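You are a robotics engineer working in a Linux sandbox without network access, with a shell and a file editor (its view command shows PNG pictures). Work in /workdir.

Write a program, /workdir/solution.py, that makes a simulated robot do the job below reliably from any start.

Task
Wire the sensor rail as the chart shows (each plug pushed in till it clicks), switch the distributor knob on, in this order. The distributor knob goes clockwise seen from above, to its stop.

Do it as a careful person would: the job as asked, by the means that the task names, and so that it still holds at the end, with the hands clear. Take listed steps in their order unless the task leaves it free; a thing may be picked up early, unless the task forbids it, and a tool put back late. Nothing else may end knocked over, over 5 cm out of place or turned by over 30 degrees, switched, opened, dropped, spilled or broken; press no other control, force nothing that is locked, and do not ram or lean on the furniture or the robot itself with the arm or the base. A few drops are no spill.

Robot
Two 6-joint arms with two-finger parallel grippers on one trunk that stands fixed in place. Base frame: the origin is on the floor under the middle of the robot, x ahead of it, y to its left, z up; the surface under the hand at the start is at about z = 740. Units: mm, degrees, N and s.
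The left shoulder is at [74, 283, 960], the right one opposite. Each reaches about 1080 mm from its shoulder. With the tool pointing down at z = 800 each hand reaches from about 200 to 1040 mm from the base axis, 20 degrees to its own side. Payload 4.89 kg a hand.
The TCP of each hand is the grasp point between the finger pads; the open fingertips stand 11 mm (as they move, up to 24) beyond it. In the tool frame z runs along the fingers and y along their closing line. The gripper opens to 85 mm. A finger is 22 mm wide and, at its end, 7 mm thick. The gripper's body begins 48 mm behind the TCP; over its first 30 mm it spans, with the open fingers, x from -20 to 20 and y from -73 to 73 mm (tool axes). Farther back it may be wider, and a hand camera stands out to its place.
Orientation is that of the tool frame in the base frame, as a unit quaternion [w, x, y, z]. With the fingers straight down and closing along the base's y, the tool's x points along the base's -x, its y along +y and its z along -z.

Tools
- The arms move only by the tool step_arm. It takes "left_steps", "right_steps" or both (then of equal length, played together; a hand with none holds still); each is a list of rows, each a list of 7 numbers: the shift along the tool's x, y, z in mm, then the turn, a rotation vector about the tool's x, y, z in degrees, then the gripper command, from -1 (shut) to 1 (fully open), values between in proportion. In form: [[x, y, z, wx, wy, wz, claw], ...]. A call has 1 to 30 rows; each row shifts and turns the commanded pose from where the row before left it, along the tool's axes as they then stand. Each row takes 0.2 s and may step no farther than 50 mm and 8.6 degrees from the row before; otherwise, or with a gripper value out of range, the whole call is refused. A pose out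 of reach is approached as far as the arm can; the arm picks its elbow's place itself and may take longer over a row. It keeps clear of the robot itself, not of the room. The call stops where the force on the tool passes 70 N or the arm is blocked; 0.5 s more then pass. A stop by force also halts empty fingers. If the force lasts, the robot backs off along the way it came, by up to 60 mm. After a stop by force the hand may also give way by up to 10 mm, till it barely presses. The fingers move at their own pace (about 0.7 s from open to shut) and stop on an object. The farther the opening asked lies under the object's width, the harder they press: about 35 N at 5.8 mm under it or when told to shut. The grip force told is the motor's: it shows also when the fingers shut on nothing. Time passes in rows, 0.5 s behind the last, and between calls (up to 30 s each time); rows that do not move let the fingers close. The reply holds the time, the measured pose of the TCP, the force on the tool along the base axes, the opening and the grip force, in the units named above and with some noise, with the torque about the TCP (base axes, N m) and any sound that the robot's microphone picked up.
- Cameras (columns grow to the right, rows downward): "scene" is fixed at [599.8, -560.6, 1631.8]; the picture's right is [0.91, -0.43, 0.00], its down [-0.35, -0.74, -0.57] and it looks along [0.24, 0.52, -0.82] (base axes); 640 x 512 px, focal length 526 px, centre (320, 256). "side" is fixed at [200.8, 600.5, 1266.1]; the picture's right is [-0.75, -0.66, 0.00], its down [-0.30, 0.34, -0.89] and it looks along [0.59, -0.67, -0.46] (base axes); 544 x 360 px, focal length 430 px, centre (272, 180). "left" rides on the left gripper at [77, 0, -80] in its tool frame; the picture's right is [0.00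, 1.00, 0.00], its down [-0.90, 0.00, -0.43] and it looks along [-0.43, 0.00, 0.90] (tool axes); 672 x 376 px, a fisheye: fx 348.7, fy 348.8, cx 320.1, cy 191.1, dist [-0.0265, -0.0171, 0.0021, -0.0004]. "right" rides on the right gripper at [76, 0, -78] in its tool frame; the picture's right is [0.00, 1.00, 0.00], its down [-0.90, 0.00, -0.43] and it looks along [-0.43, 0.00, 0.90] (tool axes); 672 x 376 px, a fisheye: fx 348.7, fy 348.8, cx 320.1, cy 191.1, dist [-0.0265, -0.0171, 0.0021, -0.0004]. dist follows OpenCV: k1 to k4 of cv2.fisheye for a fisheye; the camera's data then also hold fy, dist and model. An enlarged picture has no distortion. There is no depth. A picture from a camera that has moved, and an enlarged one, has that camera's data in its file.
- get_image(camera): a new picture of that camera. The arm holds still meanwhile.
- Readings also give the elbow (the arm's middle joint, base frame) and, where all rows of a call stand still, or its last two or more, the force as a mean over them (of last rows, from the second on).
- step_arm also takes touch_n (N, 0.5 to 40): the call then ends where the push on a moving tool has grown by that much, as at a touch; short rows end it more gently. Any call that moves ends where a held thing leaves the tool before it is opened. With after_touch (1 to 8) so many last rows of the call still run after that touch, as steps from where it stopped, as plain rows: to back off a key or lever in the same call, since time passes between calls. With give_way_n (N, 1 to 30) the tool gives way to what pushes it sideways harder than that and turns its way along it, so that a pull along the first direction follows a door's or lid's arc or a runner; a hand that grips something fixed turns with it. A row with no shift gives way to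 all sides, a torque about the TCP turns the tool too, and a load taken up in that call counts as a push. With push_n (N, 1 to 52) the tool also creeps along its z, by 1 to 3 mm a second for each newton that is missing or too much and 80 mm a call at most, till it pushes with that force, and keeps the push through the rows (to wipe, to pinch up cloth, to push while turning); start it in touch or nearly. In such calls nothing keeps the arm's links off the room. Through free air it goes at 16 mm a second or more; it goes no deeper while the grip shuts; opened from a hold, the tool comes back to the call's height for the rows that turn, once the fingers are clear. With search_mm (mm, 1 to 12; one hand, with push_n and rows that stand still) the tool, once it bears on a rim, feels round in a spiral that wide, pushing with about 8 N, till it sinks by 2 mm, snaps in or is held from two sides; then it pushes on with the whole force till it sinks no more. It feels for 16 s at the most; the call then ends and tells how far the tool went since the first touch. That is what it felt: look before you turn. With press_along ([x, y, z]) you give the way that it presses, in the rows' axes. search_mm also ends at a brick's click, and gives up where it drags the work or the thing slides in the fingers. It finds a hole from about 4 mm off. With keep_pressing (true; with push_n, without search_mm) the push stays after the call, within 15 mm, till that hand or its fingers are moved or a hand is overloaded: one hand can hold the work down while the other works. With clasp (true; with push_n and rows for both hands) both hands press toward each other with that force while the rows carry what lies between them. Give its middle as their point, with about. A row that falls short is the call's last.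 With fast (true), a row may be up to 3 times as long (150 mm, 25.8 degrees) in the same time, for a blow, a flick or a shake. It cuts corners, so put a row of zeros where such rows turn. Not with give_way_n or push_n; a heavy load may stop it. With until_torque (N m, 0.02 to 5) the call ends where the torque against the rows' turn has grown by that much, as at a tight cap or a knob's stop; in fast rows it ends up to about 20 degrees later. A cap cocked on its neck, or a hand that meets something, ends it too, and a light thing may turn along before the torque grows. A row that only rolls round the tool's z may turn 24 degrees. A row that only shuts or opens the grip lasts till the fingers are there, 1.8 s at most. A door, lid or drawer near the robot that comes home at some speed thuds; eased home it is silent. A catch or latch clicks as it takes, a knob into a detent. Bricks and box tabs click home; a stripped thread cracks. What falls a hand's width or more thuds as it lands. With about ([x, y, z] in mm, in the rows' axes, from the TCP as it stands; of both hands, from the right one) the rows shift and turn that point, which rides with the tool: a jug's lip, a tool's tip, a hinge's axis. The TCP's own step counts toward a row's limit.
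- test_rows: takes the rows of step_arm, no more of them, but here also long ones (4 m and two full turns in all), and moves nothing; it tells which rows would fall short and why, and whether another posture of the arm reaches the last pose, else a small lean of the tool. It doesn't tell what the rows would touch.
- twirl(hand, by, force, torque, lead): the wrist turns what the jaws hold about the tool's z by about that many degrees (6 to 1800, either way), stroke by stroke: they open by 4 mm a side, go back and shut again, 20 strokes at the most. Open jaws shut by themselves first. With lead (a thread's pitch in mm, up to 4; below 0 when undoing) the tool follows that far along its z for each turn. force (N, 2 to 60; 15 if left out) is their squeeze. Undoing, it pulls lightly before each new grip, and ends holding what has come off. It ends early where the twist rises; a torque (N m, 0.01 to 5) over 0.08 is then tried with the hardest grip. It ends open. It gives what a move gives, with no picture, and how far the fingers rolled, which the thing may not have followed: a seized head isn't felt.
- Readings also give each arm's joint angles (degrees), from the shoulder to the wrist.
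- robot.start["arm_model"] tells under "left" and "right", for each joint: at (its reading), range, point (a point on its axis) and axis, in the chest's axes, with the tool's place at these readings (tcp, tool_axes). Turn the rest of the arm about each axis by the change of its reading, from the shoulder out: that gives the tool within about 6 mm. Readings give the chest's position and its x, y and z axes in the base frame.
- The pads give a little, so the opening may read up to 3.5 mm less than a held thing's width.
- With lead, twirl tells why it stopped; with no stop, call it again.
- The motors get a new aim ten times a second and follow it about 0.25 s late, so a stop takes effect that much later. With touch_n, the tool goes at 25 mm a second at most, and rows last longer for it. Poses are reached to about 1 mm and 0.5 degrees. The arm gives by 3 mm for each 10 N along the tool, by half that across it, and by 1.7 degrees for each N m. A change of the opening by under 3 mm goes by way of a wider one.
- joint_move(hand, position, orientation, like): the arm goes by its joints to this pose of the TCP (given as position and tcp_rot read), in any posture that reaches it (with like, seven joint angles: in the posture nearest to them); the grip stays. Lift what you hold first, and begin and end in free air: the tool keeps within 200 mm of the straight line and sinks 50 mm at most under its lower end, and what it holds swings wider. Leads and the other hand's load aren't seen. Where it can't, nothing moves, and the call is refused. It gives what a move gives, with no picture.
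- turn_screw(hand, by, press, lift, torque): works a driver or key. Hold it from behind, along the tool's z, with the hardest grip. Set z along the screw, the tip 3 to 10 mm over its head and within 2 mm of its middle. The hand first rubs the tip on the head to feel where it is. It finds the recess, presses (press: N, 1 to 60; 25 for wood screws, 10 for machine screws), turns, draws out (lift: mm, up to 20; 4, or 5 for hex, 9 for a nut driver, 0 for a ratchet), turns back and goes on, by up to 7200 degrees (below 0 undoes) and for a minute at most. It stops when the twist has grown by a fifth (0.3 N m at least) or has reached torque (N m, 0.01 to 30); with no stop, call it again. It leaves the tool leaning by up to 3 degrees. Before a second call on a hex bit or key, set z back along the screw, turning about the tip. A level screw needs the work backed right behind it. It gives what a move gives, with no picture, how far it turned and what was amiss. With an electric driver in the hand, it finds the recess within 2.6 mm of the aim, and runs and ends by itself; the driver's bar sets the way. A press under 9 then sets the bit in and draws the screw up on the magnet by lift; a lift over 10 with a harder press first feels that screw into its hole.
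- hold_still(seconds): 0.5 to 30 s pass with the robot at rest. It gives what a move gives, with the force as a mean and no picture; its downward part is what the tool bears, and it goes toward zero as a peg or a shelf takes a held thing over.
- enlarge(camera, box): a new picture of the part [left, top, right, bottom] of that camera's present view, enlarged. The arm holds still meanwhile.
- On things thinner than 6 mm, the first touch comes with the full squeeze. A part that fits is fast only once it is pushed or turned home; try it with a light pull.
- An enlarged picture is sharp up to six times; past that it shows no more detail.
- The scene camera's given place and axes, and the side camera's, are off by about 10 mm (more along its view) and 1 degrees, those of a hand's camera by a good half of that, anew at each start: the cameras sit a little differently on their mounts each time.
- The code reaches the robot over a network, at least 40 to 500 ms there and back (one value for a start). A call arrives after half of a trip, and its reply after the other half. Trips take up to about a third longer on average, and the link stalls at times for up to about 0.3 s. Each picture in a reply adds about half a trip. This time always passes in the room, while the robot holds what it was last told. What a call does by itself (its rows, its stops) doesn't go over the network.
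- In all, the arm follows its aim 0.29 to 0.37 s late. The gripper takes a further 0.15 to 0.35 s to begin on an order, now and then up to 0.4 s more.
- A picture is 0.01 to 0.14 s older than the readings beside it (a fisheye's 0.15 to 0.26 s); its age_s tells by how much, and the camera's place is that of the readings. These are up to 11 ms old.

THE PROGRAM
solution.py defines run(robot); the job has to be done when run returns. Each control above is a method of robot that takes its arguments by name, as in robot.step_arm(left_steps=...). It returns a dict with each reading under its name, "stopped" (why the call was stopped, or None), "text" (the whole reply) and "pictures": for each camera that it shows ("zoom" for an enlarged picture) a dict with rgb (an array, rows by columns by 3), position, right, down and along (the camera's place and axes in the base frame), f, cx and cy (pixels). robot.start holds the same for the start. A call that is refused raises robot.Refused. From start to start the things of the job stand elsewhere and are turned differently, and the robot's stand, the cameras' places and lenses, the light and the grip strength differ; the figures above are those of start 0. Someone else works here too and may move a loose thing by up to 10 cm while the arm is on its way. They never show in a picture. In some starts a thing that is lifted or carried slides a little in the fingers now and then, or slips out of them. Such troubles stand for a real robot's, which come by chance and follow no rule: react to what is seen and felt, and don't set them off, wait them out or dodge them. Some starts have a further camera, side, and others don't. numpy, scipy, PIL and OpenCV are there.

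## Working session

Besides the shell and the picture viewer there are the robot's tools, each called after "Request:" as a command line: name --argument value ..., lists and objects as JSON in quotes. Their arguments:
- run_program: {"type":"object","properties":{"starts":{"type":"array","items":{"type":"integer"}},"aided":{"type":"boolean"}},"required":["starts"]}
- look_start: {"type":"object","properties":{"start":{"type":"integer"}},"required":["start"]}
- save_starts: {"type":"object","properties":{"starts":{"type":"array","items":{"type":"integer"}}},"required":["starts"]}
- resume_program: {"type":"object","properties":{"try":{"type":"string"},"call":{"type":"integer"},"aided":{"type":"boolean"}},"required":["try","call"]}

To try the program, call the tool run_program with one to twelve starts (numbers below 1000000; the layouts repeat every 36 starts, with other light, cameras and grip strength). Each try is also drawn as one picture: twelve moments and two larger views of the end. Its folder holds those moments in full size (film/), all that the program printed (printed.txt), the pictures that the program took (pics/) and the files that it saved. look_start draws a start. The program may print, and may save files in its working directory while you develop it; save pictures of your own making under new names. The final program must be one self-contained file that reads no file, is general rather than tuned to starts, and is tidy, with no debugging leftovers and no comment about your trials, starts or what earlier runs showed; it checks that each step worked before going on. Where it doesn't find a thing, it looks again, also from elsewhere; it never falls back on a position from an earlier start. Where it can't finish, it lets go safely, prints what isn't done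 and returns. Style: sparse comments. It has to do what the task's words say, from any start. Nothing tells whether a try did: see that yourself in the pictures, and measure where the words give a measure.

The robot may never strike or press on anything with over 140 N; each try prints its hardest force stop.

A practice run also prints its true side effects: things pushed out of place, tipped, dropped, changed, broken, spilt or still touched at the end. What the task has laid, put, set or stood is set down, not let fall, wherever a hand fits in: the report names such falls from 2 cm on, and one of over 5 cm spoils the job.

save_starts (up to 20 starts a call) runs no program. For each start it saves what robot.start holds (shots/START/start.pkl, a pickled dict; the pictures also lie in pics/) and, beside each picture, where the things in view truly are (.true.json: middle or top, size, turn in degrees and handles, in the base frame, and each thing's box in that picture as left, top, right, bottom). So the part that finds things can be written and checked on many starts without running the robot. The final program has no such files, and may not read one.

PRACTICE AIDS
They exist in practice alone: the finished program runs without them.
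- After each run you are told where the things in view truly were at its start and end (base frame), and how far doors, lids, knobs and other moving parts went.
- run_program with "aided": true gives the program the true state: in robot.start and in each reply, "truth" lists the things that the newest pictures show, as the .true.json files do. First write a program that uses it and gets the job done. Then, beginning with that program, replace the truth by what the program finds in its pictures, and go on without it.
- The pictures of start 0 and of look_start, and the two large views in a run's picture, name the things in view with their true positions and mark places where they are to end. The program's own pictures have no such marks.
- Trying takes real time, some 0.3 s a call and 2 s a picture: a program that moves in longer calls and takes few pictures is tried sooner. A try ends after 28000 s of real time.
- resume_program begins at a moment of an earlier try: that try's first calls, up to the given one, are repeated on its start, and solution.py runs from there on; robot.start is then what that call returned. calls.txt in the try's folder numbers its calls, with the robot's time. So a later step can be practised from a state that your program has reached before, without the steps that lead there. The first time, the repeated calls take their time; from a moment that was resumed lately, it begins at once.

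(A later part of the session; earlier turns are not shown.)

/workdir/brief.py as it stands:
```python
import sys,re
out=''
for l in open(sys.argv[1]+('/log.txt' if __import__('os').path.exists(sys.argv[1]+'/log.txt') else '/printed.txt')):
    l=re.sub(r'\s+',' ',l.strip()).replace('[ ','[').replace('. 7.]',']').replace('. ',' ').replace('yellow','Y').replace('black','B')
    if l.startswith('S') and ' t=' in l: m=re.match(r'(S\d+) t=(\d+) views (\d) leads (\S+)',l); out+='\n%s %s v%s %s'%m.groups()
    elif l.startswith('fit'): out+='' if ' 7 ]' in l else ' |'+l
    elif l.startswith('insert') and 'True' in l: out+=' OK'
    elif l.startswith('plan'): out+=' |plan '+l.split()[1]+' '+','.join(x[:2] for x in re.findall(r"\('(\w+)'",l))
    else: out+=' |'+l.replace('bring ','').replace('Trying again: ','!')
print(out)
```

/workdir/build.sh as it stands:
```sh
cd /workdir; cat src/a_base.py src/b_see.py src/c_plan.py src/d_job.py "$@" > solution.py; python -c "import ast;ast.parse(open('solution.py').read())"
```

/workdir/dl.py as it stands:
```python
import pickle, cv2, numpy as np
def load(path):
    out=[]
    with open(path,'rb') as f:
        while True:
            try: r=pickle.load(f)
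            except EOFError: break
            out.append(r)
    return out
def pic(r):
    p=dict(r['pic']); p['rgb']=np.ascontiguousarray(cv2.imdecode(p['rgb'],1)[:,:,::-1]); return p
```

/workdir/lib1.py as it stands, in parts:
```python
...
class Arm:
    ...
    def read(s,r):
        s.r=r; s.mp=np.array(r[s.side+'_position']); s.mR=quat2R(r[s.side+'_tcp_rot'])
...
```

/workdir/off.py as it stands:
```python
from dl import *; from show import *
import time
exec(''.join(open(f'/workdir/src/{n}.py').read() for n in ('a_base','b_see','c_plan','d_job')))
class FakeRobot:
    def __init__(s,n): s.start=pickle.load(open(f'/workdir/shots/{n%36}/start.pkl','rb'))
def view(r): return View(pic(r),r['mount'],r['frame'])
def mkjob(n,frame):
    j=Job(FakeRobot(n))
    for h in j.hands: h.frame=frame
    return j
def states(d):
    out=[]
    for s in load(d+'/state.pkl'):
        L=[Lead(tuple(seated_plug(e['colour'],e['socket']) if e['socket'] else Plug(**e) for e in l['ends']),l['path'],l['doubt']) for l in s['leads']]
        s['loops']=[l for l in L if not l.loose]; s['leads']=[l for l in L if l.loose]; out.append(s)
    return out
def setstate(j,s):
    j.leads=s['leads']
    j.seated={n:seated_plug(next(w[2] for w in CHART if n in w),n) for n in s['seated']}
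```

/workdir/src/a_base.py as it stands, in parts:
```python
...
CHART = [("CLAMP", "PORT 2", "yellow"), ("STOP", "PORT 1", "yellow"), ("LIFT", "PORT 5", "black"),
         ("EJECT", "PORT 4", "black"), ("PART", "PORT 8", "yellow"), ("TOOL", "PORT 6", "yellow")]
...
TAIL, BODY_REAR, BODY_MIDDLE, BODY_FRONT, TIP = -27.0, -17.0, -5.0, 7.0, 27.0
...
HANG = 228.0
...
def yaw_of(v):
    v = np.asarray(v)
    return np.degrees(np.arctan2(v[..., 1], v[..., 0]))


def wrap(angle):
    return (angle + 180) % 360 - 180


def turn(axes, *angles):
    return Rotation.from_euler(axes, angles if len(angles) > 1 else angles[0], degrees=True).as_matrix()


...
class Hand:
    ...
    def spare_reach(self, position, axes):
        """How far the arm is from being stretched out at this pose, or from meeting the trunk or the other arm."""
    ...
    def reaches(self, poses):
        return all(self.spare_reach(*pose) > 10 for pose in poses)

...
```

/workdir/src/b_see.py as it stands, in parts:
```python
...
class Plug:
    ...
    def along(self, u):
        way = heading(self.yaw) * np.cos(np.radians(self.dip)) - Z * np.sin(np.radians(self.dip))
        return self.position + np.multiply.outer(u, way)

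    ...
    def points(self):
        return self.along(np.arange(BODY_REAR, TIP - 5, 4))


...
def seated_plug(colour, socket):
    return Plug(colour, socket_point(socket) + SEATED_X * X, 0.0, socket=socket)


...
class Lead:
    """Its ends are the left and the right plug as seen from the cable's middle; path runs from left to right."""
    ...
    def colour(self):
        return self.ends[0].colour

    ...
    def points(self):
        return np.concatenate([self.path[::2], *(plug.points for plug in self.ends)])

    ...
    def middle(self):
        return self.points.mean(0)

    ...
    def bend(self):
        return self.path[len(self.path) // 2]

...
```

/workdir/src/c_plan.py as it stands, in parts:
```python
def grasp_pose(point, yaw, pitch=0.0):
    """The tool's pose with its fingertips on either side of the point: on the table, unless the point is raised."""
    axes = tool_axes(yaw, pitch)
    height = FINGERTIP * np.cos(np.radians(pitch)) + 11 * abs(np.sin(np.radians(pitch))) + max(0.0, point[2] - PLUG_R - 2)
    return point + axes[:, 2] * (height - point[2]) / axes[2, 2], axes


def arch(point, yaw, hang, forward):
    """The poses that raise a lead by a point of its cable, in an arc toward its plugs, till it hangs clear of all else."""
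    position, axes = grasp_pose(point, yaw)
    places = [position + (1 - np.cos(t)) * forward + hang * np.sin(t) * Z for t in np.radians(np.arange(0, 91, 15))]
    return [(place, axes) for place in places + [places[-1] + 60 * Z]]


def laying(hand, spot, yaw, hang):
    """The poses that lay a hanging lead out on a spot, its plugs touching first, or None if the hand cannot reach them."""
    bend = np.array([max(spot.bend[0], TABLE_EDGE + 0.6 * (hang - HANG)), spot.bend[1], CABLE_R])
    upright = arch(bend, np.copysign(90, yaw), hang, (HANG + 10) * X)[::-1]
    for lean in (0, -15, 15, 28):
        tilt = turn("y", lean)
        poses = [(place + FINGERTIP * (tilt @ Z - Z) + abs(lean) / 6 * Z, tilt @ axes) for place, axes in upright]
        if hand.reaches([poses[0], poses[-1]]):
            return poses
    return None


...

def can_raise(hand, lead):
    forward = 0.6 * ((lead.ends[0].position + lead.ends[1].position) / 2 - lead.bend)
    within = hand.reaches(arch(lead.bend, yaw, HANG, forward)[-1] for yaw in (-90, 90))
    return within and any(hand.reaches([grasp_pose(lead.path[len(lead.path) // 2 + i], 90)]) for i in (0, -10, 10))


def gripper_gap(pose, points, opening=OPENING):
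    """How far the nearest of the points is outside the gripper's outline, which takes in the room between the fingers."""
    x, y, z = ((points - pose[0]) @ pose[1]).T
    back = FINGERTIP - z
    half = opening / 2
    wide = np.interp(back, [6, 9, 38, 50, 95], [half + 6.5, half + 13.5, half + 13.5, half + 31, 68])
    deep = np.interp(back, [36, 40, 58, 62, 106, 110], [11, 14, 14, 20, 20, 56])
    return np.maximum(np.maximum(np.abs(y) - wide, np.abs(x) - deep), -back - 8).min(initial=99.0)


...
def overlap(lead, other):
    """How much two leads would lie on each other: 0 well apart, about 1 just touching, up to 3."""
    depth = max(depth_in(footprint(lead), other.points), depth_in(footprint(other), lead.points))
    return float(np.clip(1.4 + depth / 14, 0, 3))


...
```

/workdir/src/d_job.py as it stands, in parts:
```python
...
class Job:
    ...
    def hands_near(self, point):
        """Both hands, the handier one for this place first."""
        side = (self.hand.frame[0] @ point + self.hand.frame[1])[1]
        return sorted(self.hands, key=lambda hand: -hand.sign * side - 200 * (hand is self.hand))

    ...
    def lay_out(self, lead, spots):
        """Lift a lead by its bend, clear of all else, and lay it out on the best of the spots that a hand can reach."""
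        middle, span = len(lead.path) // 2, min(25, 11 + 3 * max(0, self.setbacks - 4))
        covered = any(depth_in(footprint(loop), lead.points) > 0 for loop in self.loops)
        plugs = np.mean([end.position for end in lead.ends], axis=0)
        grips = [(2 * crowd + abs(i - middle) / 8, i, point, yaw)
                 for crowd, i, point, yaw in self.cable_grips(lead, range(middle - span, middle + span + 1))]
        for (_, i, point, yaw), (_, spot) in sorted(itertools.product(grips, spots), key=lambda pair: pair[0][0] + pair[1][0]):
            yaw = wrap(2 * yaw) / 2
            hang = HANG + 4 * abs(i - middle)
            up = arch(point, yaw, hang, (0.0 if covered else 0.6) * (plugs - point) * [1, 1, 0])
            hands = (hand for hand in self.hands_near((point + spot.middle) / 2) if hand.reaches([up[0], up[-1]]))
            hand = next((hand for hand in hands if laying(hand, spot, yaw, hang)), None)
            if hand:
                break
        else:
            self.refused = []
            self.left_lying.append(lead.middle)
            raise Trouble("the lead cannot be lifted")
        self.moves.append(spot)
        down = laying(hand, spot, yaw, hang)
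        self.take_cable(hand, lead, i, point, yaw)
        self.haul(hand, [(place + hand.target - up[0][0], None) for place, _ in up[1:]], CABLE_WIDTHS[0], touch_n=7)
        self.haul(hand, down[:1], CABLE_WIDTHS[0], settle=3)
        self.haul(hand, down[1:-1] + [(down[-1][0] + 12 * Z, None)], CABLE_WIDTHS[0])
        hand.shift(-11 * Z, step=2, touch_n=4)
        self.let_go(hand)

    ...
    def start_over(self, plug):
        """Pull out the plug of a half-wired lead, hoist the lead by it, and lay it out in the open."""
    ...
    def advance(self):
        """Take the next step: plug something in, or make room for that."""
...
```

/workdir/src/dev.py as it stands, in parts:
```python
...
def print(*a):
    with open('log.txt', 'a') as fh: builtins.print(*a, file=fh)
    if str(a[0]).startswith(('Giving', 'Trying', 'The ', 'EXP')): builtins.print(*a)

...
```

View /workdir/v/a.png

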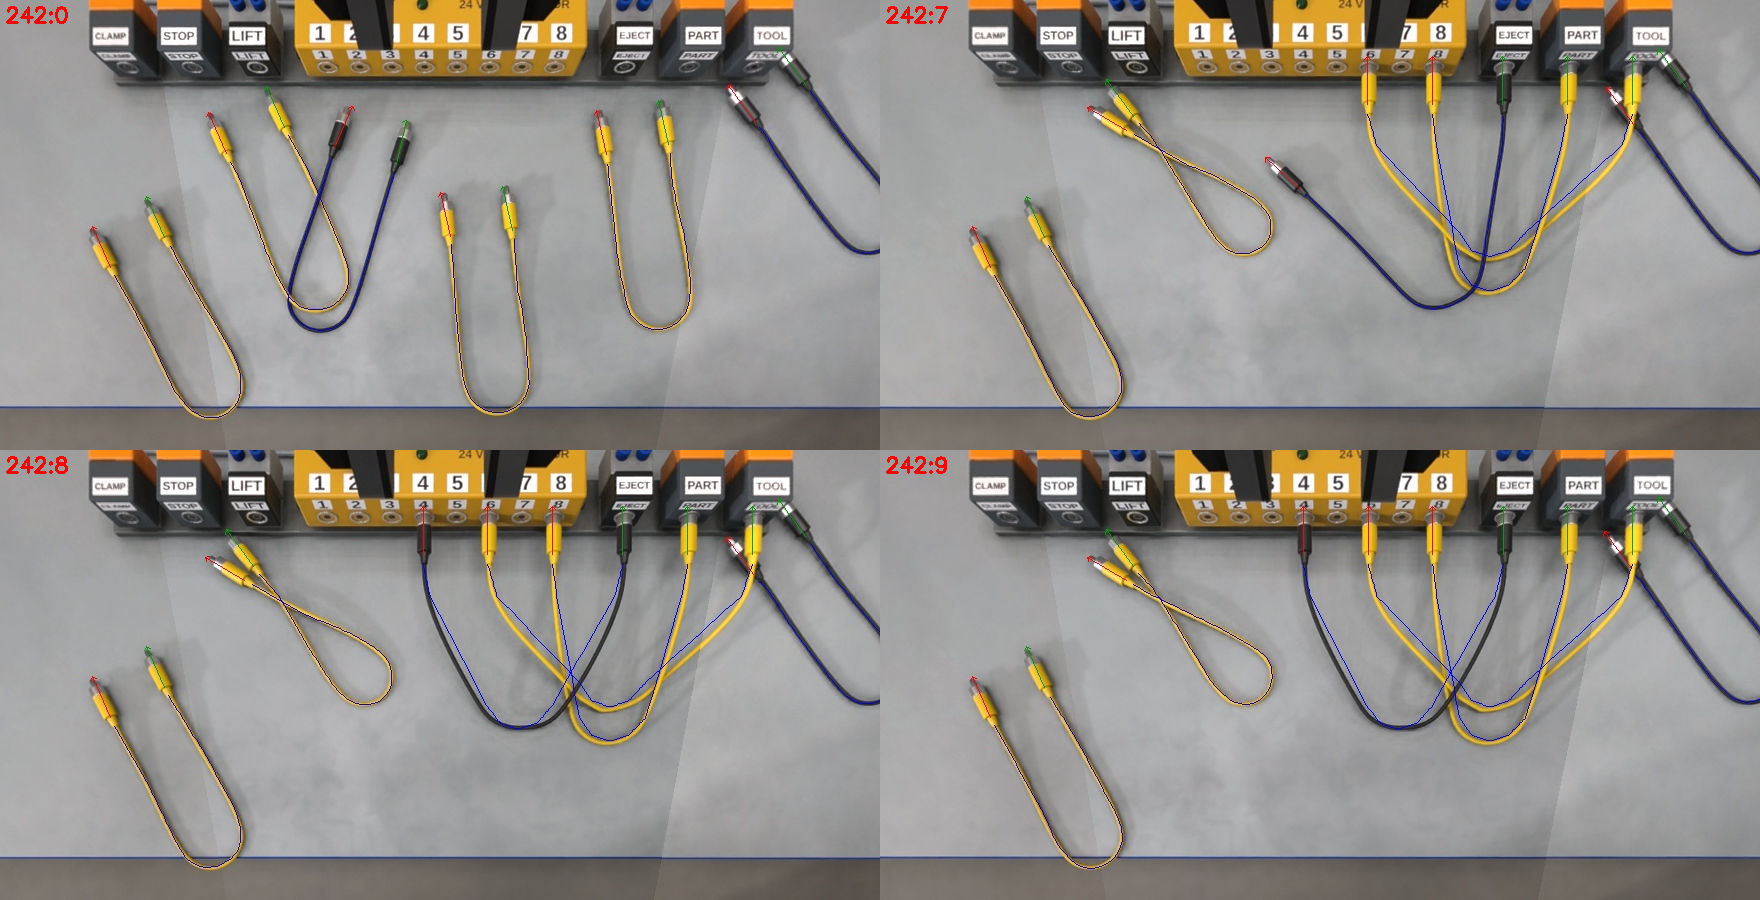

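```bash
cd /workdir && cat t15.py; cat > t29.py <<'E'
from off import *
d='runs/024_start242'; S=states(d); L=load(d+'/log.pkl'); j=mkjob(242,L[-1]['frame']); setstate(j,S[8]); print(L[-1]['frame'][1])
for lead in j.leads:
    fw=(lead.ends[0].position+lead.ends[1].position)/2-lead.bend
    print(lead.colour,lead.bend.round(),[can_raise(h,lead) for h in j.hands])
    for h in j.hands:
        print('  ',h.side,[[round(h.spare_reach(*arch(lead.bend,yaw,HANG,s*fw)[-1])) for yaw in (-90,90)] for s in (0.6,0.3,0,-0.3)],round(h.spare_reach(*grasp_pose(lead.bend,90))))
E
python t29.py
```

```text
# what would advance() do at a logged state?
from off import *
import sys
class Done(Exception): pass
for a in sys.argv[1:]:
    d,n=a.split(':'); S=states(d); fr=[r for r in load(d+'/log.pkl') if r['tag']=='view_from'][0]['frame']
    j=mkjob(int(d.split('start')[1]),fr); setstate(j,S[int(n)])
    def stop(*a): raise Done
    j.take_cable=j.take_plug=stop
    print('##',a)
    try: j.advance()
    except Done: pass
    except Trouble as e: print('!!',e)
[ 889.60694331 -150.45495572  739.79474162]
yellow [-158.   56.    2.] [False, False]
   left [[-9, -9], [2, 2], [9, 9], [13, 13]] 80
   right [[-3, -3], [50, 50], [101, 101], [151, 151]] 182
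yellow [-324.  215.    2.] [True, True]
   left [[157, 157], [187, 187], [213, 213], [235, 235]] 311
   right [[37, 37], [90, 90], [142, 142], [193, 193]] 228
black [-158. -448.    2.] [False, True]
   left [[-343, -343], [-343, -343], [-346, -346], [-351, -351]] -298
   right [[75, 75], [112, 112], [145, 145], [176, 176]] 232
```

```bash
cd /workdir && python - <<'E'
def edit(p,*pairs):
    s=open(p).read()
    for a,b in pairs:
        assert s.count(a)==1,a
        s=s.replace(a,b)
    open(p,'w').write(s)
s=open('src/c_plan.py').read()
old=s[s.index('def can_raise(hand, lead):'):s.index('def gripper_gap(')]
edit('src/c_plan.py',(old,''),
('def laying(hand, spot, yaw, hang):','''def raising(hand, lead, point, yaw, hang, share=0.6):
    """The poses that lift a lead, going that share of the way toward its plugs if the hand can, or None."""
    toward = ((lead.ends[0].position + lead.ends[1].position) / 2 - point) * [1, 1, 0]
    options = (arch(point, yaw, hang, (share - less) * toward) for less in (0, 0.2, 0.4, 0.6, 0.9))
    return next((poses for poses in options if hand.reaches([poses[0], poses[-1]])), None)


def can_raise(hand, lead):
    return any(raising(hand, lead, lead.path[len(lead.path) // 2 + i], 90, HANG) for i in (0, -10, 10))


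def laying(hand, spot, yaw, hang):'''))
edit('src/d_job.py',('''        plugs = np.mean([end.position for end in lead.ends], axis=0)
''',''),
('''            up = arch(point, yaw, hang, (0.0 if covered else 0.6) * (plugs - point) * [1, 1, 0])
            hands = (hand for hand in self.hands_near((point + spot.middle) / 2) if hand.reaches([up[0], up[-1]]))
            hand = next((hand for hand in hands if laying(hand, spot, yaw, hang)), None)
            if hand:
                break
''','''            ways = [(hand, raising(hand, lead, point, yaw, hang, 0.0 if covered else 0.6), laying(hand, spot, yaw, hang))
                    for hand in self.hands_near((point + spot.middle) / 2)]
            if way := next(filter(all, ways), None):
                break
'''),
('''        self.moves.append(spot)
        down = laying(hand, spot, yaw, hang)
''','''        hand, up, down = way
        self.moves.append(spot)
'''))
E
cat > t30.py <<'E'
# fuzz: does advance() always find something to do?
from off import *
import sys,glob,collections
class Done(Exception): pass
rng=np.random.default_rng(int(sys.argv[1]))
frames={}
for d in sorted(glob.glob('runs/0[12]*_start*')):
    try:
        n=int(d.split('start')[1])%36
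        if n not in frames: frames[n]=[r for r in load(d+'/log.pkl') if r['tag']=='view_from'][0]['frame']
    except Exception: pass
pickle.dump(frames,open('frames.pkl','wb')); print(len(frames),sorted({tuple((f[1][:2]/50).round().astype(int)*50) for f in frames.values()}))
E
python t30.py 0; python t15.py runs/024_start242:8
```

```text
36 [(np.int64(550), np.int64(0)), (np.int64(700), np.int64(-150)), (np.int64(750), np.int64(-200)), (np.int64(750), np.int64(-150)), (np.int64(750), np.int64(-100)), (np.int64(750), np.int64(-50)), (np.int64(750), np.int64(0)), (np.int64(800), np.int64(-150)), (np.int64(800), np.int64(-100)), (np.int64(800), np.int64(0)), (np.int64(850), np.int64(-200)), (np.int64(850), np.int64(-150)), (np.int64(850), np.int64(-100)), (np.int64(850), np.int64(-50)), (np.int64(850), np.int64(0)), (np.int64(900), np.int64(-150)), (np.int64(900), np.int64(-100)), (np.int64(900), np.int64(-50)), (np.int64(900), np.int64(0))]
## runs/024_start242:8
```

```bash
cd /workdir && cat > t30.py <<'E'
# fuzz: does advance() always find something to do?
from off import *
import sys,glob,collections
class Done(Exception): pass
rng=np.random.default_rng(int(sys.argv[1])); frames=pickle.load(open('frames.pkl','rb'))
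shapes=[l for d in glob.glob('runs/024*')[:6] for s in states(d)[::3] for l in s['leads'] if len(l.loose)==2]
def rand_lead(colour,fr):
    while True:
        l=shapes[rng.integers(len(shapes))]; fw=(l.ends[0].position+l.ends[1].position)/2-l.bend
        a=rng.normal(0,35)-yaw_of(fw); R=turn('z',a); b=np.array([rng.uniform(-340,-120),rng.uniform(-500,500),0])
        f=lambda p:(p-l.bend*[1,1,0])@R.T+b
        m=Lead(tuple(Plug(colour,f(p.position),wrap(p.yaw+a)) for p in l.ends),f(l.path))
        if all(-290<p.along(TIP)[0]<0 for p in m.ends) and np.abs(m.points[:,1]).max()<580: return m
C=collections.Counter(); t0=time.time()
while time.time()-t0<float(sys.argv[2]):
    n=int(rng.integers(36)); j=mkjob(n,frames[n]); left=[CHART[i] for i in rng.permutation(6)[:rng.integers(1,4)]]
    j.seated={s:seated_plug(w[2],s) for w in CHART if w not in left for s in w[:2]}
    j.leads=[rand_lead(w[2],frames[n]) for w in left]
    def stop(*a): raise Done
    j.take_cable=j.take_plug=stop; msgs=[]
    for j.setbacks in range(15):
        try: j.advance()
        except Done: break
        except Trouble as e: msgs.append(str(e))
    C[len(msgs)]+=1
    if len(msgs)>=12: print(n,frames[n][1][:2].round(),[w[0] for w in left],[(l.colour[0],l.bend[:2].round().tolist(),l.middle[:2].round().tolist(),[int(can_raise(h,l)) for h in j.hands]) for l in j.leads],collections.Counter(msgs),flush=True)
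print(sorted(C.items()))
E
(python t30.py 1 240 > v/f1.txt 2>&1 &) ; python t30.py 2 240 > v/f2.txt 2>&1; sleep 15; cat v/f1.txt v/f2.txt | cut -c1-330
```

```text
[(0, 94), (1, 2)]
[(0, 96), (1, 1)]
```

```bash
cd /workdir && cat > t28.py <<'E'
from off import *
frames=pickle.load(open('frames.pkl','rb')); bad=[]; worst=0
class Done(Exception): pass
for n,fr in sorted(frames.items()):
    for w in CHART:
        for s in w[:2]:
            j=mkjob(n,fr); j.seated={q:seated_plug(v[2],q) for v in CHART if v!=w for q in v[:2]}; j.seated[s]=seated_plug(w[2],s)
            def ts(hand,plug):
                import sys; f=sys._getframe(1).f_locals; raise Done(sum(overlap(f['spot'],o) for o in f['others']))
            j.take_seated=ts
            try: j.start_over(j.seated[s])
            except Done as e:
                if e.args[0]>1: bad.append((n,s,round(e.args[0],1)))
            except Trouble as e: bad.append((n,fr[1][:2].round().tolist(),s,'none'))
print(len(bad),bad[:60])
E
timeout 550 python t28.py; for d in runs/024*; do echo -n "$d "; python brief.py $d | grep -c "^S"; done | tr '\n' ' '
```

```text
8 [(18, 'STOP', 2.8), (18, 'PORT 1', 2.5), (18, 'LIFT', 1.6), (18, 'PORT 5', 1.6), (18, 'EJECT', 2.3), (18, 'PORT 4', 2.3), (18, 'PART', 2.5), (18, 'PORT 8', 2.5)]
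runs/024_start221 17 runs/024_start228 16 runs/024_start231 17 runs/024_start233 17 runs/024_start237 16 runs/024_start238 18 runs/024_start241 19 runs/024_start242 23 runs/024_start243 16 runs/024_start247 17 runs/024_start248 16 runs/024_start250 14 
```

```bash
cd /workdir && ./build.sh src/dev.py
```

```text
(no output)
```

Request:
run_program --starts '[278,252,253,254,255,256,258,259,260,261,262,263]'

```text
start 278: the program ran to its end; ended at 1101 s after 376 calls; force stops 0; side effects: none; picture: runs/025_start278/film.png
truly, at the start (base frame, mm): yellow lead middle [744.0, -7.0, 744.0]; yellow plug middle [840.0, 69.0, 747.0], turned 114.0 degrees; yellow plug middle [864.0, 11.0, 747.0], turned 117.0 degrees; yellow lead middle [645.0, -201.0, 743.0]; yellow plug middle [759.0, -157.0, 747.0], turned 85.0 degrees; yellow plug middle [766.0, -218.0, 747.0], turned -70.0 degrees; black lead middle [726.0, -45.0, 744.0]; black plug middle [846.0, -49.0, 747.0], turned 157.0 degrees; black plug middle [831.0, -111.0, 747.0], turned 70.0 degrees; black lead middle [796.0, -549.0, 743.0]; black plug middle [870.0, -452.0, 747.0], turned 107.0 degrees; black plug middle [908.0, -501.0, 747.0], turned -34.0 degrees; yellow lead middle [636.0, 103.0, 743.0]; yellow plug middle [726.0, 186.0, 747.0], turned 54.0 degrees; yellow plug middle [755.0, 131.0, 747.0], turned -57.0 degrees; yellow lead middle [729.0, -361.0, 743.0]
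truly, at the end (base frame, mm): yellow lead middle [768.0, 32.0, 770.0]; yellow plug middle [873.0, -75.0, 785.0], turned -92.0 degrees; yellow plug middle [873.0, 139.0, 785.0], turned 91.0 degrees; yellow lead middle [773.0, -318.0, 769.0]; yellow plug middle [873.0, -195.0, 785.0], turned -89.0 degrees; yellow plug middle [873.0, -440.0, 785.0], turned -48.0 degrees; black lead middle [764.0, -229.0, 765.0]; black plug middle [873.0, -135.0, 785.0], turned -87.0 degrees; black plug middle [873.0, -320.0, 785.0], turned 88.0 degrees; black lead middle [765.0, -72.0, 764.0]; black plug middle [873.0, 20.0, 785.0], turned 49.0 degrees; black plug middle [873.0, -165.0, 785.0], turned 89.0 degrees; yellow lead middle [759.0, 16.0, 763.0]; yellow plug middle [873.0, 79.0, 785.0], turned -90.0 degrees; yellow plug middle [873.0, -45.0, 784.0], turned -57.0 degrees; yellow lead middle [759.0, -319.0, 762.0]
The rail is wired and the distributor is on.

start 252: the program ran to its end; ended at 965 s after 362 calls; force stops 0; side effects: none; picture: runs/025_start252/film.png
truly, at the start (base frame, mm): yellow lead middle [594.0, 86.0, 743.0]; yellow plug middle [701.0, 141.0, 747.0], turned -74.0 degrees; yellow plug middle [718.0, 84.0, 747.0], turned 92.0 degrees; yellow lead middle [645.0, -193.0, 744.0]; yellow plug middle [720.0, -102.0, 747.0], turned 125.0 degrees; yellow plug middle [765.0, -150.0, 747.0], turned 120.0 degrees; black lead middle [594.0, -36.0, 745.0]; black plug middle [704.0, 6.0, 747.0], turned -64.0 degrees; black plug middle [704.0, -57.0, 748.0], turned 107.0 degrees; black lead middle [649.0, -347.0, 743.0]; black plug middle [763.0, -306.0, 747.0], turned 74.0 degrees; black plug middle [769.0, -368.0, 747.0], turned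 -67.0 degrees; yellow lead middle [691.0, 352.0, 743.0]; yellow plug middle [804.0, 307.0, 747.0], turned 32.0 degrees; yellow plug middle [767.0, 257.0, 747.0], turned -109.0 degrees; yellow lead middle [554.0, -163.0, 743.0]
truly, at the end (base frame, mm): yellow lead middle [710.0, 123.0, 763.0]; yellow plug middle [823.0, 180.0, 785.0], turned -90.0 degrees; yellow plug middle [823.0, 55.0, 785.0], turned -59.0 degrees; yellow lead middle [709.0, -225.0, 766.0]; yellow plug middle [823.0, -155.0, 785.0], turned -88.0 degrees; yellow plug middle [823.0, -280.0, 785.0], turned 47.0 degrees; black lead middle [715.0, 30.0, 766.0]; black plug middle [823.0, -65.0, 784.0], turned 152.0 degrees; black plug middle [823.0, 120.0, 785.0], turned 91.0 degrees; black lead middle [715.0, -129.0, 768.0]; black plug middle [823.0, -35.0, 785.0], turned -86.0 degrees; black plug middle [822.0, -220.0, 786.0], turned 96.0 degrees; yellow lead middle [720.0, 124.0, 765.0]; yellow plug middle [823.0, 240.0, 785.0], turned -85.0 degrees; yellow plug middle [823.0, 25.0, 785.0], turned 69.0 degrees; yellow lead middle [724.0, -212.0, 767.0]
The rail is wired and the distributor is on.

start 253: the program ran to its end; ended at 1144 s after 455 calls; force stops 0; side effects: none; picture: runs/025_start253/film.png
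truly, at the start (base frame, mm): yellow lead middle [663.0, 12.0, 743.0]; yellow plug middle [781.0, 41.0, 747.0], turned 68.0 degrees; yellow plug middle [780.0, -21.0, 747.0], turned -73.0 degrees; yellow lead middle [644.0, -172.0, 743.0]; yellow plug middle [762.0, -138.0, 747.0], turned -82.0 degrees; yellow plug middle [763.0, -200.0, 747.0], turned -75.0 degrees; black lead middle [650.0, -136.0, 744.0]; black plug middle [768.0, -106.0, 747.0], turned -90.0 degrees; black plug middle [768.0, -168.0, 747.0], turned -90.0 degrees; black lead middle [788.0, -631.0, 743.0]; black plug middle [872.0, -543.0, 747.0], turned 100.0 degrees; black plug middle [904.0, -596.0, 747.0], turned -40.0 degrees; yellow lead middle [761.0, 129.0, 743.0]; yellow plug middle [857.0, 201.0, 747.0], turned 112.0 degrees; yellow plug middle [884.0, 145.0, 747.0], turned -63.0 degrees; yellow lead middle [704.0, -516.0, 743.0]
truly, at the end (base frame, mm): yellow lead middle [711.0, -24.0, 761.0]; yellow plug middle [823.0, 30.0, 785.0], turned -88.0 degrees; yellow plug middle [823.0, -95.0, 785.0], turned -36.0 degrees; yellow lead middle [709.0, -365.0, 763.0]; yellow plug middle [823.0, -305.0, 785.0], turned -84.0 degrees; yellow plug middle [823.0, -430.0, 785.0], turned 88.0 degrees; black lead middle [715.0, -277.0, 764.0]; black plug middle [823.0, -185.0, 785.0], turned -89.0 degrees; black plug middle [823.0, -370.0, 785.0], turned -88.0 degrees; black lead middle [715.0, -120.0, 765.0]; black plug middle [823.0, -30.0, 785.0], turned -88.0 degrees; black plug middle [823.0, -215.0, 785.0], turned 86.0 degrees; yellow lead middle [718.0, -22.0, 765.0]; yellow plug middle [823.0, 90.0, 785.0], turned -95.0 degrees; yellow plug middle [822.0, -125.0, 784.0], turned -54.0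 degrees; yellow lead middle [724.0, -370.0, 764.0]
The rail is wired and the distributor is on.

start 254: the program ran to its end; ended at 1085 s after 385 calls; force stops 0; side effects: none; picture: runs/025_start254/film.png
truly, at the start (base frame, mm): yellow lead middle [693.0, 198.0, 743.0]; yellow plug middle [813.0, 221.0, 747.0], turned 65.0 degrees; yellow plug middle [808.0, 159.0, 747.0], turned -76.0 degrees; yellow lead middle [572.0, 10.0, 743.0]; yellow plug middle [689.0, 46.0, 747.0], turned 89.0 degrees; yellow plug middle [692.0, -16.0, 747.0], turned -87.0 degrees; black lead middle [686.0, 75.0, 744.0]; black plug middle [800.0, 115.0, 747.0], turned -83.0 degrees; black plug middle [804.0, 53.0, 747.0], turned 94.0 degrees; black lead middle [708.0, -358.0, 743.0]; black plug middle [812.0, -295.0, 747.0], turned 85.0 degrees; black plug middle [830.0, -355.0, 747.0], turned -56.0 degrees; yellow lead middle [632.0, 281.0, 743.0]; yellow plug middle [744.0, 330.0, 747.0], turned 78.0 degrees; yellow plug middle [753.0, 269.0, 747.0], turned -63.0 degrees; yellow lead middle [601.0, -226.0, 743.0]
truly, at the end (base frame, mm): yellow lead middle [710.0, 176.0, 763.0]; yellow plug middle [823.0, 230.0, 784.0], turned -66.0 degrees; yellow plug middle [823.0, 105.0, 785.0], turned 87.0 degrees; yellow lead middle [709.0, -173.0, 763.0]; yellow plug middle [823.0, -105.0, 785.0], turned -89.0 degrees; yellow plug middle [822.0, -230.0, 784.0], turned -61.0 degrees; black lead middle [715.0, 79.0, 764.0]; black plug middle [823.0, 170.0, 785.0], turned -88.0 degrees; black plug middle [823.0, -15.0, 785.0], turned 86.0 degrees; black lead middle [714.0, -79.0, 763.0]; black plug middle [823.0, 15.0, 785.0], turned -88.0 degrees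; black plug middle [822.0, -170.0, 784.0], turned -51.0 degrees; yellow lead middle [720.0, 175.0, 765.0]; yellow plug middle [823.0, 290.0, 785.0], turned -86.0 degrees; yellow plug middle [823.0, 75.0, 785.0], turned -89.0 degrees; yellow lead middle [724.0, -168.0, 763.0]
The rail is wired and the distributor is on.

start 255: the program ran to its end; ended at 967 s after 361 calls; force stops 0; side effects: none; picture: runs/025_start255/film.png
truly, at the start (base frame, mm): yellow lead middle [703.0, 119.0, 746.0]; yellow plug middle [800.0, 193.0, 747.0], turned 113.0 degrees; yellow plug middle [828.0, 129.0, 747.0], turned -141.0 degrees; yellow lead middle [736.0, -117.0, 743.0]; yellow plug middle [858.0, -108.0, 747.0], turned 59.0 degrees; yellow plug middle [846.0, -169.0, 747.0], turned -82.0 degrees; black lead middle [718.0, 106.0, 744.0]; black plug middle [833.0, 64.0, 747.0], turned 58.0 degrees; black plug middle [793.0, 8.0, 747.0], turned 50.0 degrees; black lead middle [668.0, -427.0, 743.0]; black plug middle [767.0, -355.0, 747.0], turned 90.0 degrees; black plug middle [789.0, -413.0, 747.0], turned -51.0 degrees; yellow lead middle [590.0, 213.0, 742.0]; yellow plug middle [700.0, 267.0, 747.0], turned -78.0 degrees; yellow plug middle [712.0, 206.0, 747.0], turned -78.0 degrees; yellow lead middle [661.0, -184.0, 743.0]
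truly, at the end (base frame, mm): yellow lead middle [759.0, -219.0, 763.0]; yellow plug middle [873.0, -155.0, 785.0], turned -88.0 degrees; yellow plug middle [873.0, -280.0, 785.0], turned 14.0 degrees; yellow lead middle [774.0, -218.0, 763.0]; yellow plug middle [872.0, -96.0, 784.0], turned 11.0 degrees; yellow plug middle [873.0, -340.0, 785.0], turned 89.0 degrees; black lead middle [765.0, 28.0, 764.0]; black plug middle [873.0, 120.0, 785.0], turned -82.0 degrees; black plug middle [873.0, -65.0, 785.0], turned 92.0 degrees; black lead middle [764.0, -129.0, 764.0]; black plug middle [873.0, -35.0, 785.0], turned -89.0 degrees; black plug middle [873.0, -220.0, 785.0], turned 89.0 degrees; yellow lead middle [769.0, 131.0, 764.0]; yellow plug middle [873.0, 240.0, 785.0], turned -89.0 degrees; yellow plug middle [873.0, 24.0, 785.0], turned -63.0 degrees; yellow lead middle [759.0, 116.0, 763.0]
The rail is wired and the distributor is on.

start 256: the program ran to its end; ended at 950 s after 349 calls; force stops 0; side effects: none; picture: runs/025_start256/film.png
truly, at the start (base frame, mm): yellow lead middle [546.0, 64.0, 744.0]; yellow plug middle [666.0, 45.0, 747.0], turned 69.0 degrees; yellow plug middle [641.0, -12.0, 747.0], turned 65.0 degrees; yellow lead middle [546.0, -156.0, 743.0]; yellow plug middle [668.0, -170.0, 747.0], turned 48.0 degrees; yellow plug middle [645.0, -228.0, 747.0], turned -93.0 degrees; black lead middle [639.0, -68.0, 743.0]; black plug middle [756.0, -35.0, 747.0], turned -82.0 degrees; black plug middle [757.0, -97.0, 747.0], turned 84.0 degrees; black lead middle [665.0, -507.0, 743.0]; black plug middle [767.0, -441.0, 747.0], turned 87.0 degrees; black plug middle [787.0, -500.0, 747.0], turned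 -54.0 degrees; yellow lead middle [511.0, 135.0, 744.0]; yellow plug middle [616.0, 198.0, 747.0], turned -71.0 degrees; yellow plug middle [631.0, 144.0, 747.0], turned -74.0 degrees; yellow lead middle [631.0, -316.0, 743.0]
truly, at the end (base frame, mm): yellow lead middle [659.0, 18.0, 765.0]; yellow plug middle [773.0, 80.0, 785.0], turned -89.0 degrees; yellow plug middle [773.0, -45.0, 784.0], turned 18.0 degrees; yellow lead middle [675.0, -318.0, 764.0]; yellow plug middle [773.0, -195.0, 785.0], turned -88.0 degrees; yellow plug middle [773.0, -440.0, 785.0], turned 59.0 degrees; black lead middle [665.0, -73.0, 763.0]; black plug middle [773.0, 20.0, 785.0], turned -76.0 degrees; black plug middle [773.0, -165.0, 785.0], turned 86.0 degrees; black lead middle [664.0, -229.0, 763.0]; black plug middle [773.0, -135.0, 785.0], turned -88.0 degrees; black plug middle [772.0, -320.0, 784.0], turned 21.0 degrees; yellow lead middle [669.0, 33.0, 764.0]; yellow plug middle [773.0, 140.0, 784.0], turned -62.0 degrees; yellow plug middle [773.0, -75.0, 785.0], turned 89.0 degrees; yellow lead middle [659.0, -318.0, 762.0]
The rail is wired and the distributor is on.

start 258: the program ran to its end; ended at 833 s after 340 calls; force stops 0; side effects: none; picture: runs/025_start258/film.png
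truly, at the start (base frame, mm): yellow lead middle [551.0, 127.0, 743.0]; yellow plug middle [679.0, 132.0, 747.0], turned 80.0 degrees; yellow plug middle [651.0, 63.0, 747.0], turned 94.0 degrees; yellow lead middle [617.0, -66.0, 743.0]; yellow plug middle [739.0, -75.0, 747.0], turned 50.0 degrees; yellow plug middle [718.0, -134.0, 747.0], turned -91.0 degrees; black lead middle [656.0, 70.0, 743.0]; black plug middle [777.0, 95.0, 747.0], turned 85.0 degrees; black plug middle [772.0, 33.0, 747.0], turned 87.0 degrees; black lead middle [704.0, -380.0, 743.0]; black plug middle [826.0, -378.0, 747.0], turned 75.0 degrees; black plug middle [811.0, -438.0, 747.0], turned -94.0 degrees; yellow lead middle [568.0, 192.0, 744.0]; yellow plug middle [672.0, 253.0, 747.0], turned 108.0 degrees; yellow plug middle [686.0, 210.0, 747.0], turned -69.0 degrees; yellow lead middle [685.0, -281.0, 743.0]
truly, at the end (base frame, mm): yellow lead middle [709.0, 118.0, 764.0]; yellow plug middle [823.0, 180.0, 785.0], turned -88.0 degrees; yellow plug middle [823.0, 55.0, 784.0], turned -31.0 degrees; yellow lead middle [725.0, -218.0, 763.0]; yellow plug middle [823.0, -95.0, 785.0], turned -88.0 degrees; yellow plug middle [822.0, -340.0, 784.0], turned -30.0 degrees; black lead middle [715.0, 26.0, 762.0]; black plug middle [823.0, 119.0, 784.0], turned -44.0 degrees; black plug middle [823.0, -65.0, 785.0], turned 87.0 degrees; black lead middle [714.0, -129.0, 763.0]; black plug middle [823.0, -35.0, 785.0], turned -88.0 degrees; black plug middle [822.0, -220.0, 784.0], turned -29.0 degrees; yellow lead middle [719.0, 132.0, 763.0]; yellow plug middle [823.0, 240.0, 784.0], turned -33.0 degrees; yellow plug middle [823.0, 25.0, 785.0], turned 87.0 degrees; yellow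 lead middle [709.0, -218.0, 763.0]
The rail is wired and the distributor is on.

start 259: the program ran to its end; ended at 1244 s after 440 calls; force stops 0; side effects: none; picture: runs/025_start259/film.png
truly, at the start (base frame, mm): yellow lead middle [528.0, 64.0, 743.0]; yellow plug middle [649.0, 81.0, 747.0], turned 83.0 degrees; yellow plug middle [642.0, 19.0, 747.0], turned -95.0 degrees; yellow lead middle [603.0, -192.0, 743.0]; yellow plug middle [713.0, -160.0, 747.0], turned 97.0 degrees; yellow plug middle [725.0, -221.0, 747.0], turned -77.0 degrees; black lead middle [602.0, -104.0, 743.0]; black plug middle [712.0, -51.0, 747.0], turned -72.0 degrees; black plug middle [723.0, -112.0, 747.0], turned 93.0 degrees; black lead middle [563.0, -453.0, 743.0]; black plug middle [656.0, -374.0, 747.0], turned 95.0 degrees; black plug middle [683.0, -430.0, 747.0], turned -46.0 degrees; yellow lead middle [535.0, 216.0, 743.0]; yellow plug middle [655.0, 238.0, 747.0], turned 84.0 degrees; yellow plug middle [651.0, 177.0, 747.0], turned -92.0 degrees; yellow lead middle [543.0, -303.0, 743.0]
truly, at the end (base frame, mm): yellow lead middle [659.0, 67.0, 763.0]; yellow plug middle [773.0, 130.0, 785.0], turned 65.0 degrees; yellow plug middle [773.0, 5.0, 785.0], turned 88.0 degrees; yellow lead middle [675.0, -262.0, 764.0]; yellow plug middle [773.0, -146.0, 785.0], turned 72.0 degrees; yellow plug middle [772.0, -390.0, 785.0], turned 87.0 degrees; black lead middle [665.0, -25.0, 763.0]; black plug middle [773.0, 70.0, 785.0], turned -88.0 degrees; black plug middle [773.0, -115.0, 785.0], turned 65.0 degrees; black lead middle [665.0, -179.0, 764.0]; black plug middle [772.0, -86.0, 786.0], turned -94.0 degrees; black plug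 middle [773.0, -270.0, 785.0], turned 86.0 degrees; yellow lead middle [668.0, 82.0, 769.0]; yellow plug middle [773.0, 190.0, 785.0], turned -89.0 degrees; yellow plug middle [773.0, -25.0, 785.0], turned 81.0 degrees; yellow lead middle [659.0, -266.0, 764.0]
The rail is wired and the distributor is on.

start 260: the program ran to its end; ended at 922 s after 344 calls; force stops 0; side effects: none; picture: runs/025_start260/film.png
truly, at the start (base frame, mm): yellow lead middle [681.0, 55.0, 743.0]; yellow plug middle [790.0, 110.0, 747.0], turned -76.0 degrees; yellow plug middle [802.0, 49.0, 747.0], turned 100.0 degrees; yellow lead middle [654.0, -172.0, 743.0]; yellow plug middle [758.0, -107.0, 747.0], turned 86.0 degrees; yellow plug middle [776.0, -167.0, 747.0], turned -55.0 degrees; black lead middle [603.0, 0.0, 744.0]; black plug middle [723.0, 11.0, 747.0], turned 88.0 degrees; black plug middle [716.0, -52.0, 747.0], turned 79.0 degrees; black lead middle [702.0, -335.0, 744.0]; black plug middle [818.0, -373.0, 747.0], turned -122.0 degrees; black plug middle [784.0, -424.0, 747.0], turned -123.0 degrees; yellow lead middle [704.0, 311.0, 743.0]; yellow plug middle [816.0, 264.0, 747.0], turned 31.0 degrees; yellow plug middle [778.0, 215.0, 747.0], turned -110.0 degrees; yellow lead middle [625.0, -293.0, 743.0]
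truly, at the end (base frame, mm): yellow lead middle [709.0, 65.0, 763.0]; yellow plug middle [823.0, 130.0, 785.0], turned -87.0 degrees; yellow plug middle [823.0, 5.0, 784.0], turned 9.0 degrees; yellow lead middle [723.0, -268.0, 769.0]; yellow plug middle [823.0, -145.0, 785.0], turned -88.0 degrees; yellow plug middle [823.0, -390.0, 785.0], turned -87.0 degrees; black lead middle [714.0, -179.0, 765.0]; black plug middle [823.0, -85.0, 785.0], turned -90.0 degrees; black plug middle [823.0, -270.0, 785.0], turned -84.0 degrees; black lead middle [715.0, -22.0, 764.0]; black plug middle [823.0, 70.0, 785.0], turned -80.0 degrees; black plug middle [823.0, -115.0, 785.0], turned 89.0 degrees; yellow lead middle [717.0, 81.0, 768.0]; yellow plug middle [823.0, 190.0, 785.0], turned -90.0 degrees; yellow plug middle [822.0, -25.0, 784.0], turned -10.0 degrees; yellow lead middle [709.0, -269.0, 762.0]
The rail is wired and the distributor is on.

start 261: the program ran to its end; ended at 1772 s after 747 calls; force stops 0; side effects: none; picture: runs/025_start261/film.png
truly, at the start (base frame, mm): yellow lead middle [601.0, 122.0, 743.0]; yellow plug middle [722.0, 150.0, 747.0], turned 82.0 degrees; yellow plug middle [716.0, 88.0, 747.0], turned -84.0 degrees; yellow lead middle [550.0, -158.0, 743.0]; yellow plug middle [662.0, -109.0, 747.0], turned 78.0 degrees; yellow plug middle [671.0, -170.0, 747.0], turned -63.0 degrees; black lead middle [577.0, -20.0, 743.0]; black plug middle [695.0, 12.0, 747.0], turned 69.0 degrees; black plug middle [695.0, -50.0, 747.0], turned -72.0 degrees; black lead middle [586.0, -405.0, 743.0]; black plug middle [707.0, -394.0, 747.0], turned 59.0 degrees; black plug middle [697.0, -455.0, 747.0], turned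 -82.0 degrees; yellow lead middle [499.0, 224.0, 743.0]; yellow plug middle [621.0, 221.0, 747.0], turned 74.0 degrees; yellow plug middle [604.0, 162.0, 747.0], turned -103.0 degrees; yellow lead middle [595.0, -281.0, 743.0]
truly, at the end (base frame, mm): yellow lead middle [658.0, 65.0, 762.0]; yellow plug middle [770.0, 129.0, 784.0], turned -78.0 degrees; yellow plug middle [772.0, 6.0, 785.0], turned 64.0 degrees; yellow lead middle [675.0, -268.0, 764.0]; yellow plug middle [773.0, -145.0, 785.0], turned -89.0 degrees; yellow plug middle [773.0, -390.0, 785.0], turned -67.0 degrees; black lead middle [665.0, -178.0, 764.0]; black plug middle [773.0, -85.0, 785.0], turned -88.0 degrees; black plug middle [773.0, -270.0, 785.0], turned 78.0 degrees; black lead middle [664.0, -23.0, 765.0]; black plug middle [773.0, 69.0, 785.0], turned -90.0 degrees; black plug middle [773.0, -115.0, 785.0], turned 88.0 degrees; yellow lead middle [557.0, 189.0, 750.0]; yellow plug middle [636.0, 245.0, 747.0], turned 85.0 degrees; yellow plug middle [695.0, 156.0, 747.0], turned 103.0 degrees; yellow lead middle [659.0, -268.0, 763.0]
Trying again: the plug's outline could not be made out.
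Trying again: a cable lies in the fingers' way.
Trying again: the cable is not where it was.
Trying again: the lead could not be carried to its place.
EXP start over PORT 2
Trying again: no lead for the open wires was found.
Trying again: no lead for the open wires was found.
Trying again: no lead for the open wires was found.
Trying again: no lead for the open wires was found.
Trying again: no lead for the open wires was found.
Trying again: no lead for the open wires was found.
Trying again: no lead for the open wires was found.
Trying again: no lead for the open wires was found.
Trying again: no lead for the open wires was found.
Trying again: no lead for the open wires was found.
Trying again: no lead for the open wires was found.
Trying again: no lead for the open wires was found.
Trying again: no lead for the open wires was found.
Trying again: no lead for the open wires was found.
Trying again: no lead for the open wires was found.
Giving up: the wiring could not be finished. Not done: the lead from CLAMP to PORT 2, switching the distributor on.

start 262: the program ran to its end; ended at 934 s after 368 calls; force stops 0; side effects: none; picture: runs/025_start262/film.png
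truly, at the start (base frame, mm): yellow lead middle [636.0, 9.0, 743.0]; yellow plug middle [732.0, 85.0, 747.0], turned 93.0 degrees; yellow plug middle [757.0, 28.0, 747.0], turned -48.0 degrees; yellow lead middle [607.0, -248.0, 743.0]; yellow plug middle [720.0, -201.0, 747.0], turned 77.0 degrees; yellow plug middle [728.0, -263.0, 747.0], turned -64.0 degrees; black lead middle [563.0, -80.0, 743.0]; black plug middle [684.0, -64.0, 747.0], turned 62.0 degrees; black plug middle [677.0, -125.0, 747.0], turned -79.0 degrees; black lead middle [618.0, -430.0, 744.0]; black plug middle [744.0, -423.0, 747.0], turned -95.0 degrees; black plug middle [725.0, -476.0, 747.0], turned -99.0 degrees; yellow lead middle [580.0, 204.0, 743.0]; yellow plug middle [702.0, 212.0, 747.0], turned 58.0 degrees; yellow plug middle [690.0, 152.0, 747.0], turned -83.0 degrees; yellow lead middle [596.0, -391.0, 744.0]
truly, at the end (base frame, mm): yellow lead middle [660.0, 14.0, 763.0]; yellow plug middle [773.0, 79.0, 785.0], turned -96.0 degrees; yellow plug middle [773.0, -45.0, 785.0], turned -72.0 degrees; yellow lead middle [659.0, -326.0, 766.0]; yellow plug middle [773.0, -255.0, 785.0], turned -88.0 degrees; yellow plug middle [772.0, -380.0, 784.0], turned -46.0 degrees; black lead middle [664.0, -73.0, 765.0]; black plug middle [773.0, 20.0, 785.0], turned -89.0 degrees; black plug middle [773.0, -165.0, 785.0], turned -50.0 degrees; black lead middle [666.0, -232.0, 769.0]; black plug middle [773.0, -320.0, 785.0], turned -89.0 degrees; black plug middle [773.0, -135.0, 785.0], turned 92.0 degrees; yellow lead middle [668.0, 31.0, 769.0]; yellow plug middle [773.0, 140.0, 785.0], turned -85.0 degrees; yellow plug middle [773.0, -75.0, 785.0], turned -79.0 degrees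; yellow lead middle [674.0, -313.0, 767.0]
Trying again: a cable lies in the fingers' way.
The rail is wired and the distributor is on.

start 263: the program ran to its end; ended at 944 s after 364 calls; force stops 0; side effects: none; picture: runs/025_start263/film.png
truly, at the start (base frame, mm): yellow lead middle [490.0, 24.0, 742.0]; yellow plug middle [612.0, 35.0, 747.0], turned 111.0 degrees; yellow plug middle [602.0, -26.0, 747.0], turned -99.0 degrees; yellow lead middle [586.0, -159.0, 743.0]; yellow plug middle [707.0, -152.0, 747.0], turned 58.0 degrees; yellow plug middle [695.0, -212.0, 747.0], turned -83.0 degrees; black lead middle [641.0, 44.0, 743.0]; black plug middle [763.0, 45.0, 747.0], turned -97.0 degrees; black plug middle [748.0, -15.0, 747.0], turned 68.0 degrees; black lead middle [581.0, -472.0, 743.0]; black plug middle [691.0, -417.0, 747.0], turned 81.0 degrees; black plug middle [703.0, -478.0, 747.0], turned -60.0 degrees; yellow lead middle [573.0, 155.0, 743.0]; yellow plug middle [655.0, 245.0, 747.0], turned 102.0 degrees; yellow plug middle [689.0, 193.0, 747.0], turned -39.0 degrees; yellow lead middle [632.0, -362.0, 743.0]
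truly, at the end (base frame, mm): yellow lead middle [668.0, 81.0, 768.0]; yellow plug middle [773.0, 190.0, 785.0], turned -91.0 degrees; yellow plug middle [773.0, -25.0, 785.0], turned -64.0 degrees; yellow lead middle [659.0, -268.0, 763.0]; yellow plug middle [773.0, -205.0, 785.0], turned -93.0 degrees; yellow plug middle [772.0, -330.0, 784.0], turned -40.0 degrees; black lead middle [664.0, -22.0, 763.0]; black plug middle [773.0, 70.0, 784.0], turned 14.0 degrees; black plug middle [773.0, -115.0, 785.0], turned 88.0 degrees; black lead middle [665.0, -179.0, 763.0]; black plug middle [773.0, -85.0, 785.0], turned -88.0 degrees; black plug middle [773.0, -270.0, 784.0], turned -50.0 degrees; yellow lead middle [659.0, 66.0, 763.0]; yellow plug middle [773.0, 130.0, 785.0], turned -89.0 degrees; yellow plug middle [773.0, 5.0, 785.0], turned -72.0 degrees; yellow lead middle [675.0, -268.0, 763.0]
The rail is wired and the distributor is on.
```

```bash
cd /workdir; python brief.py runs/025_start261 | cut -c1-220 | sed -n 12,32p
```

```text
S10 598 v1 2/2 |plug B [-104 177] 48 -> LIFT |fit [-103.6 172.7 12.7] 34 -9 0.29 |!the plug's outline could not be made out.
S11 616 v1 2/2 |drag B [-104 177] 48 |cable B [-129 49.] at -112 -> [] |down [-236 212] 100
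S12 656 v1 2/2 |drag B [-176 193] 60 |cable B [-151 48.] at -136 -> [] |down [-252 209] 105
S13 695 v1 2/2 |plug B [-250 208] 108 -> LIFT OK
S14 746 v1 1/1 |plan 0.33 CL |plug Y [-186 264] -12 -> PORT 2 OK
S15 798 v1 1/1 |drag Y [-42 158] 12 |cable Y [-112 107.] at -44 -> [] |down [-170 302] 80
S16 863 v4 1/1 |drag Y [-49 182] 12 |cable Y [-102 118.] at -32 -> [] |!a cable lies in the fingers' way.
S17 905 v4 1/1 |drag Y [-49 182] 12 |cable Y [-102 118.] at -16 -> [] |!the cable is not where it was.
S18 946 v4 1/1 |drag Y [-49 182] 12 |cable Y [-102 118.] at -112 -> [] |down [-252 299] 105 |!the lead could not be carried to its place.
S19 1010 v4 1/1 |drag Y [-113 199] 24 |cable Y [-124 112.] at -80 -> [] |down [-108 280] 60
S20 1076 v4 1/1 |drag Y [-79 236] 24 |cable Y [-110 138.] at -32 -> [] |down [-108 280] 60
S21 1139 v4 1/1 |EXP start over PORT 2 |down [-96 254] 0
S22 1262 v4 0/1 |plan 0.0  |!no lead for the open wires was found.
S23 1299 v4 0/1 |plan 0.0  |!no lead for the open wires was found.
S24 1336 v4 0/1 |plan 0.0  |!no lead for the open wires was found.
S25 1373 v4 0/1 |plan 0.0  |!no lead for the open wires was found.
S26 1410 v4 0/1 |plan 0.0  |!no lead for the open wires was found.
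S27 1445 v4 0/1 |plan 0.0  |!no lead for the open wires was found.
S28 1479 v4 0/1 |plan 0.0  |!no lead for the open wires was found.
S29 1513 v4 0/1 |plan 0.0  |!no lead for the open wires was found.
S30 1548 v4 0/1 |plan 0.0  |!no lead for the open wires was found.
```

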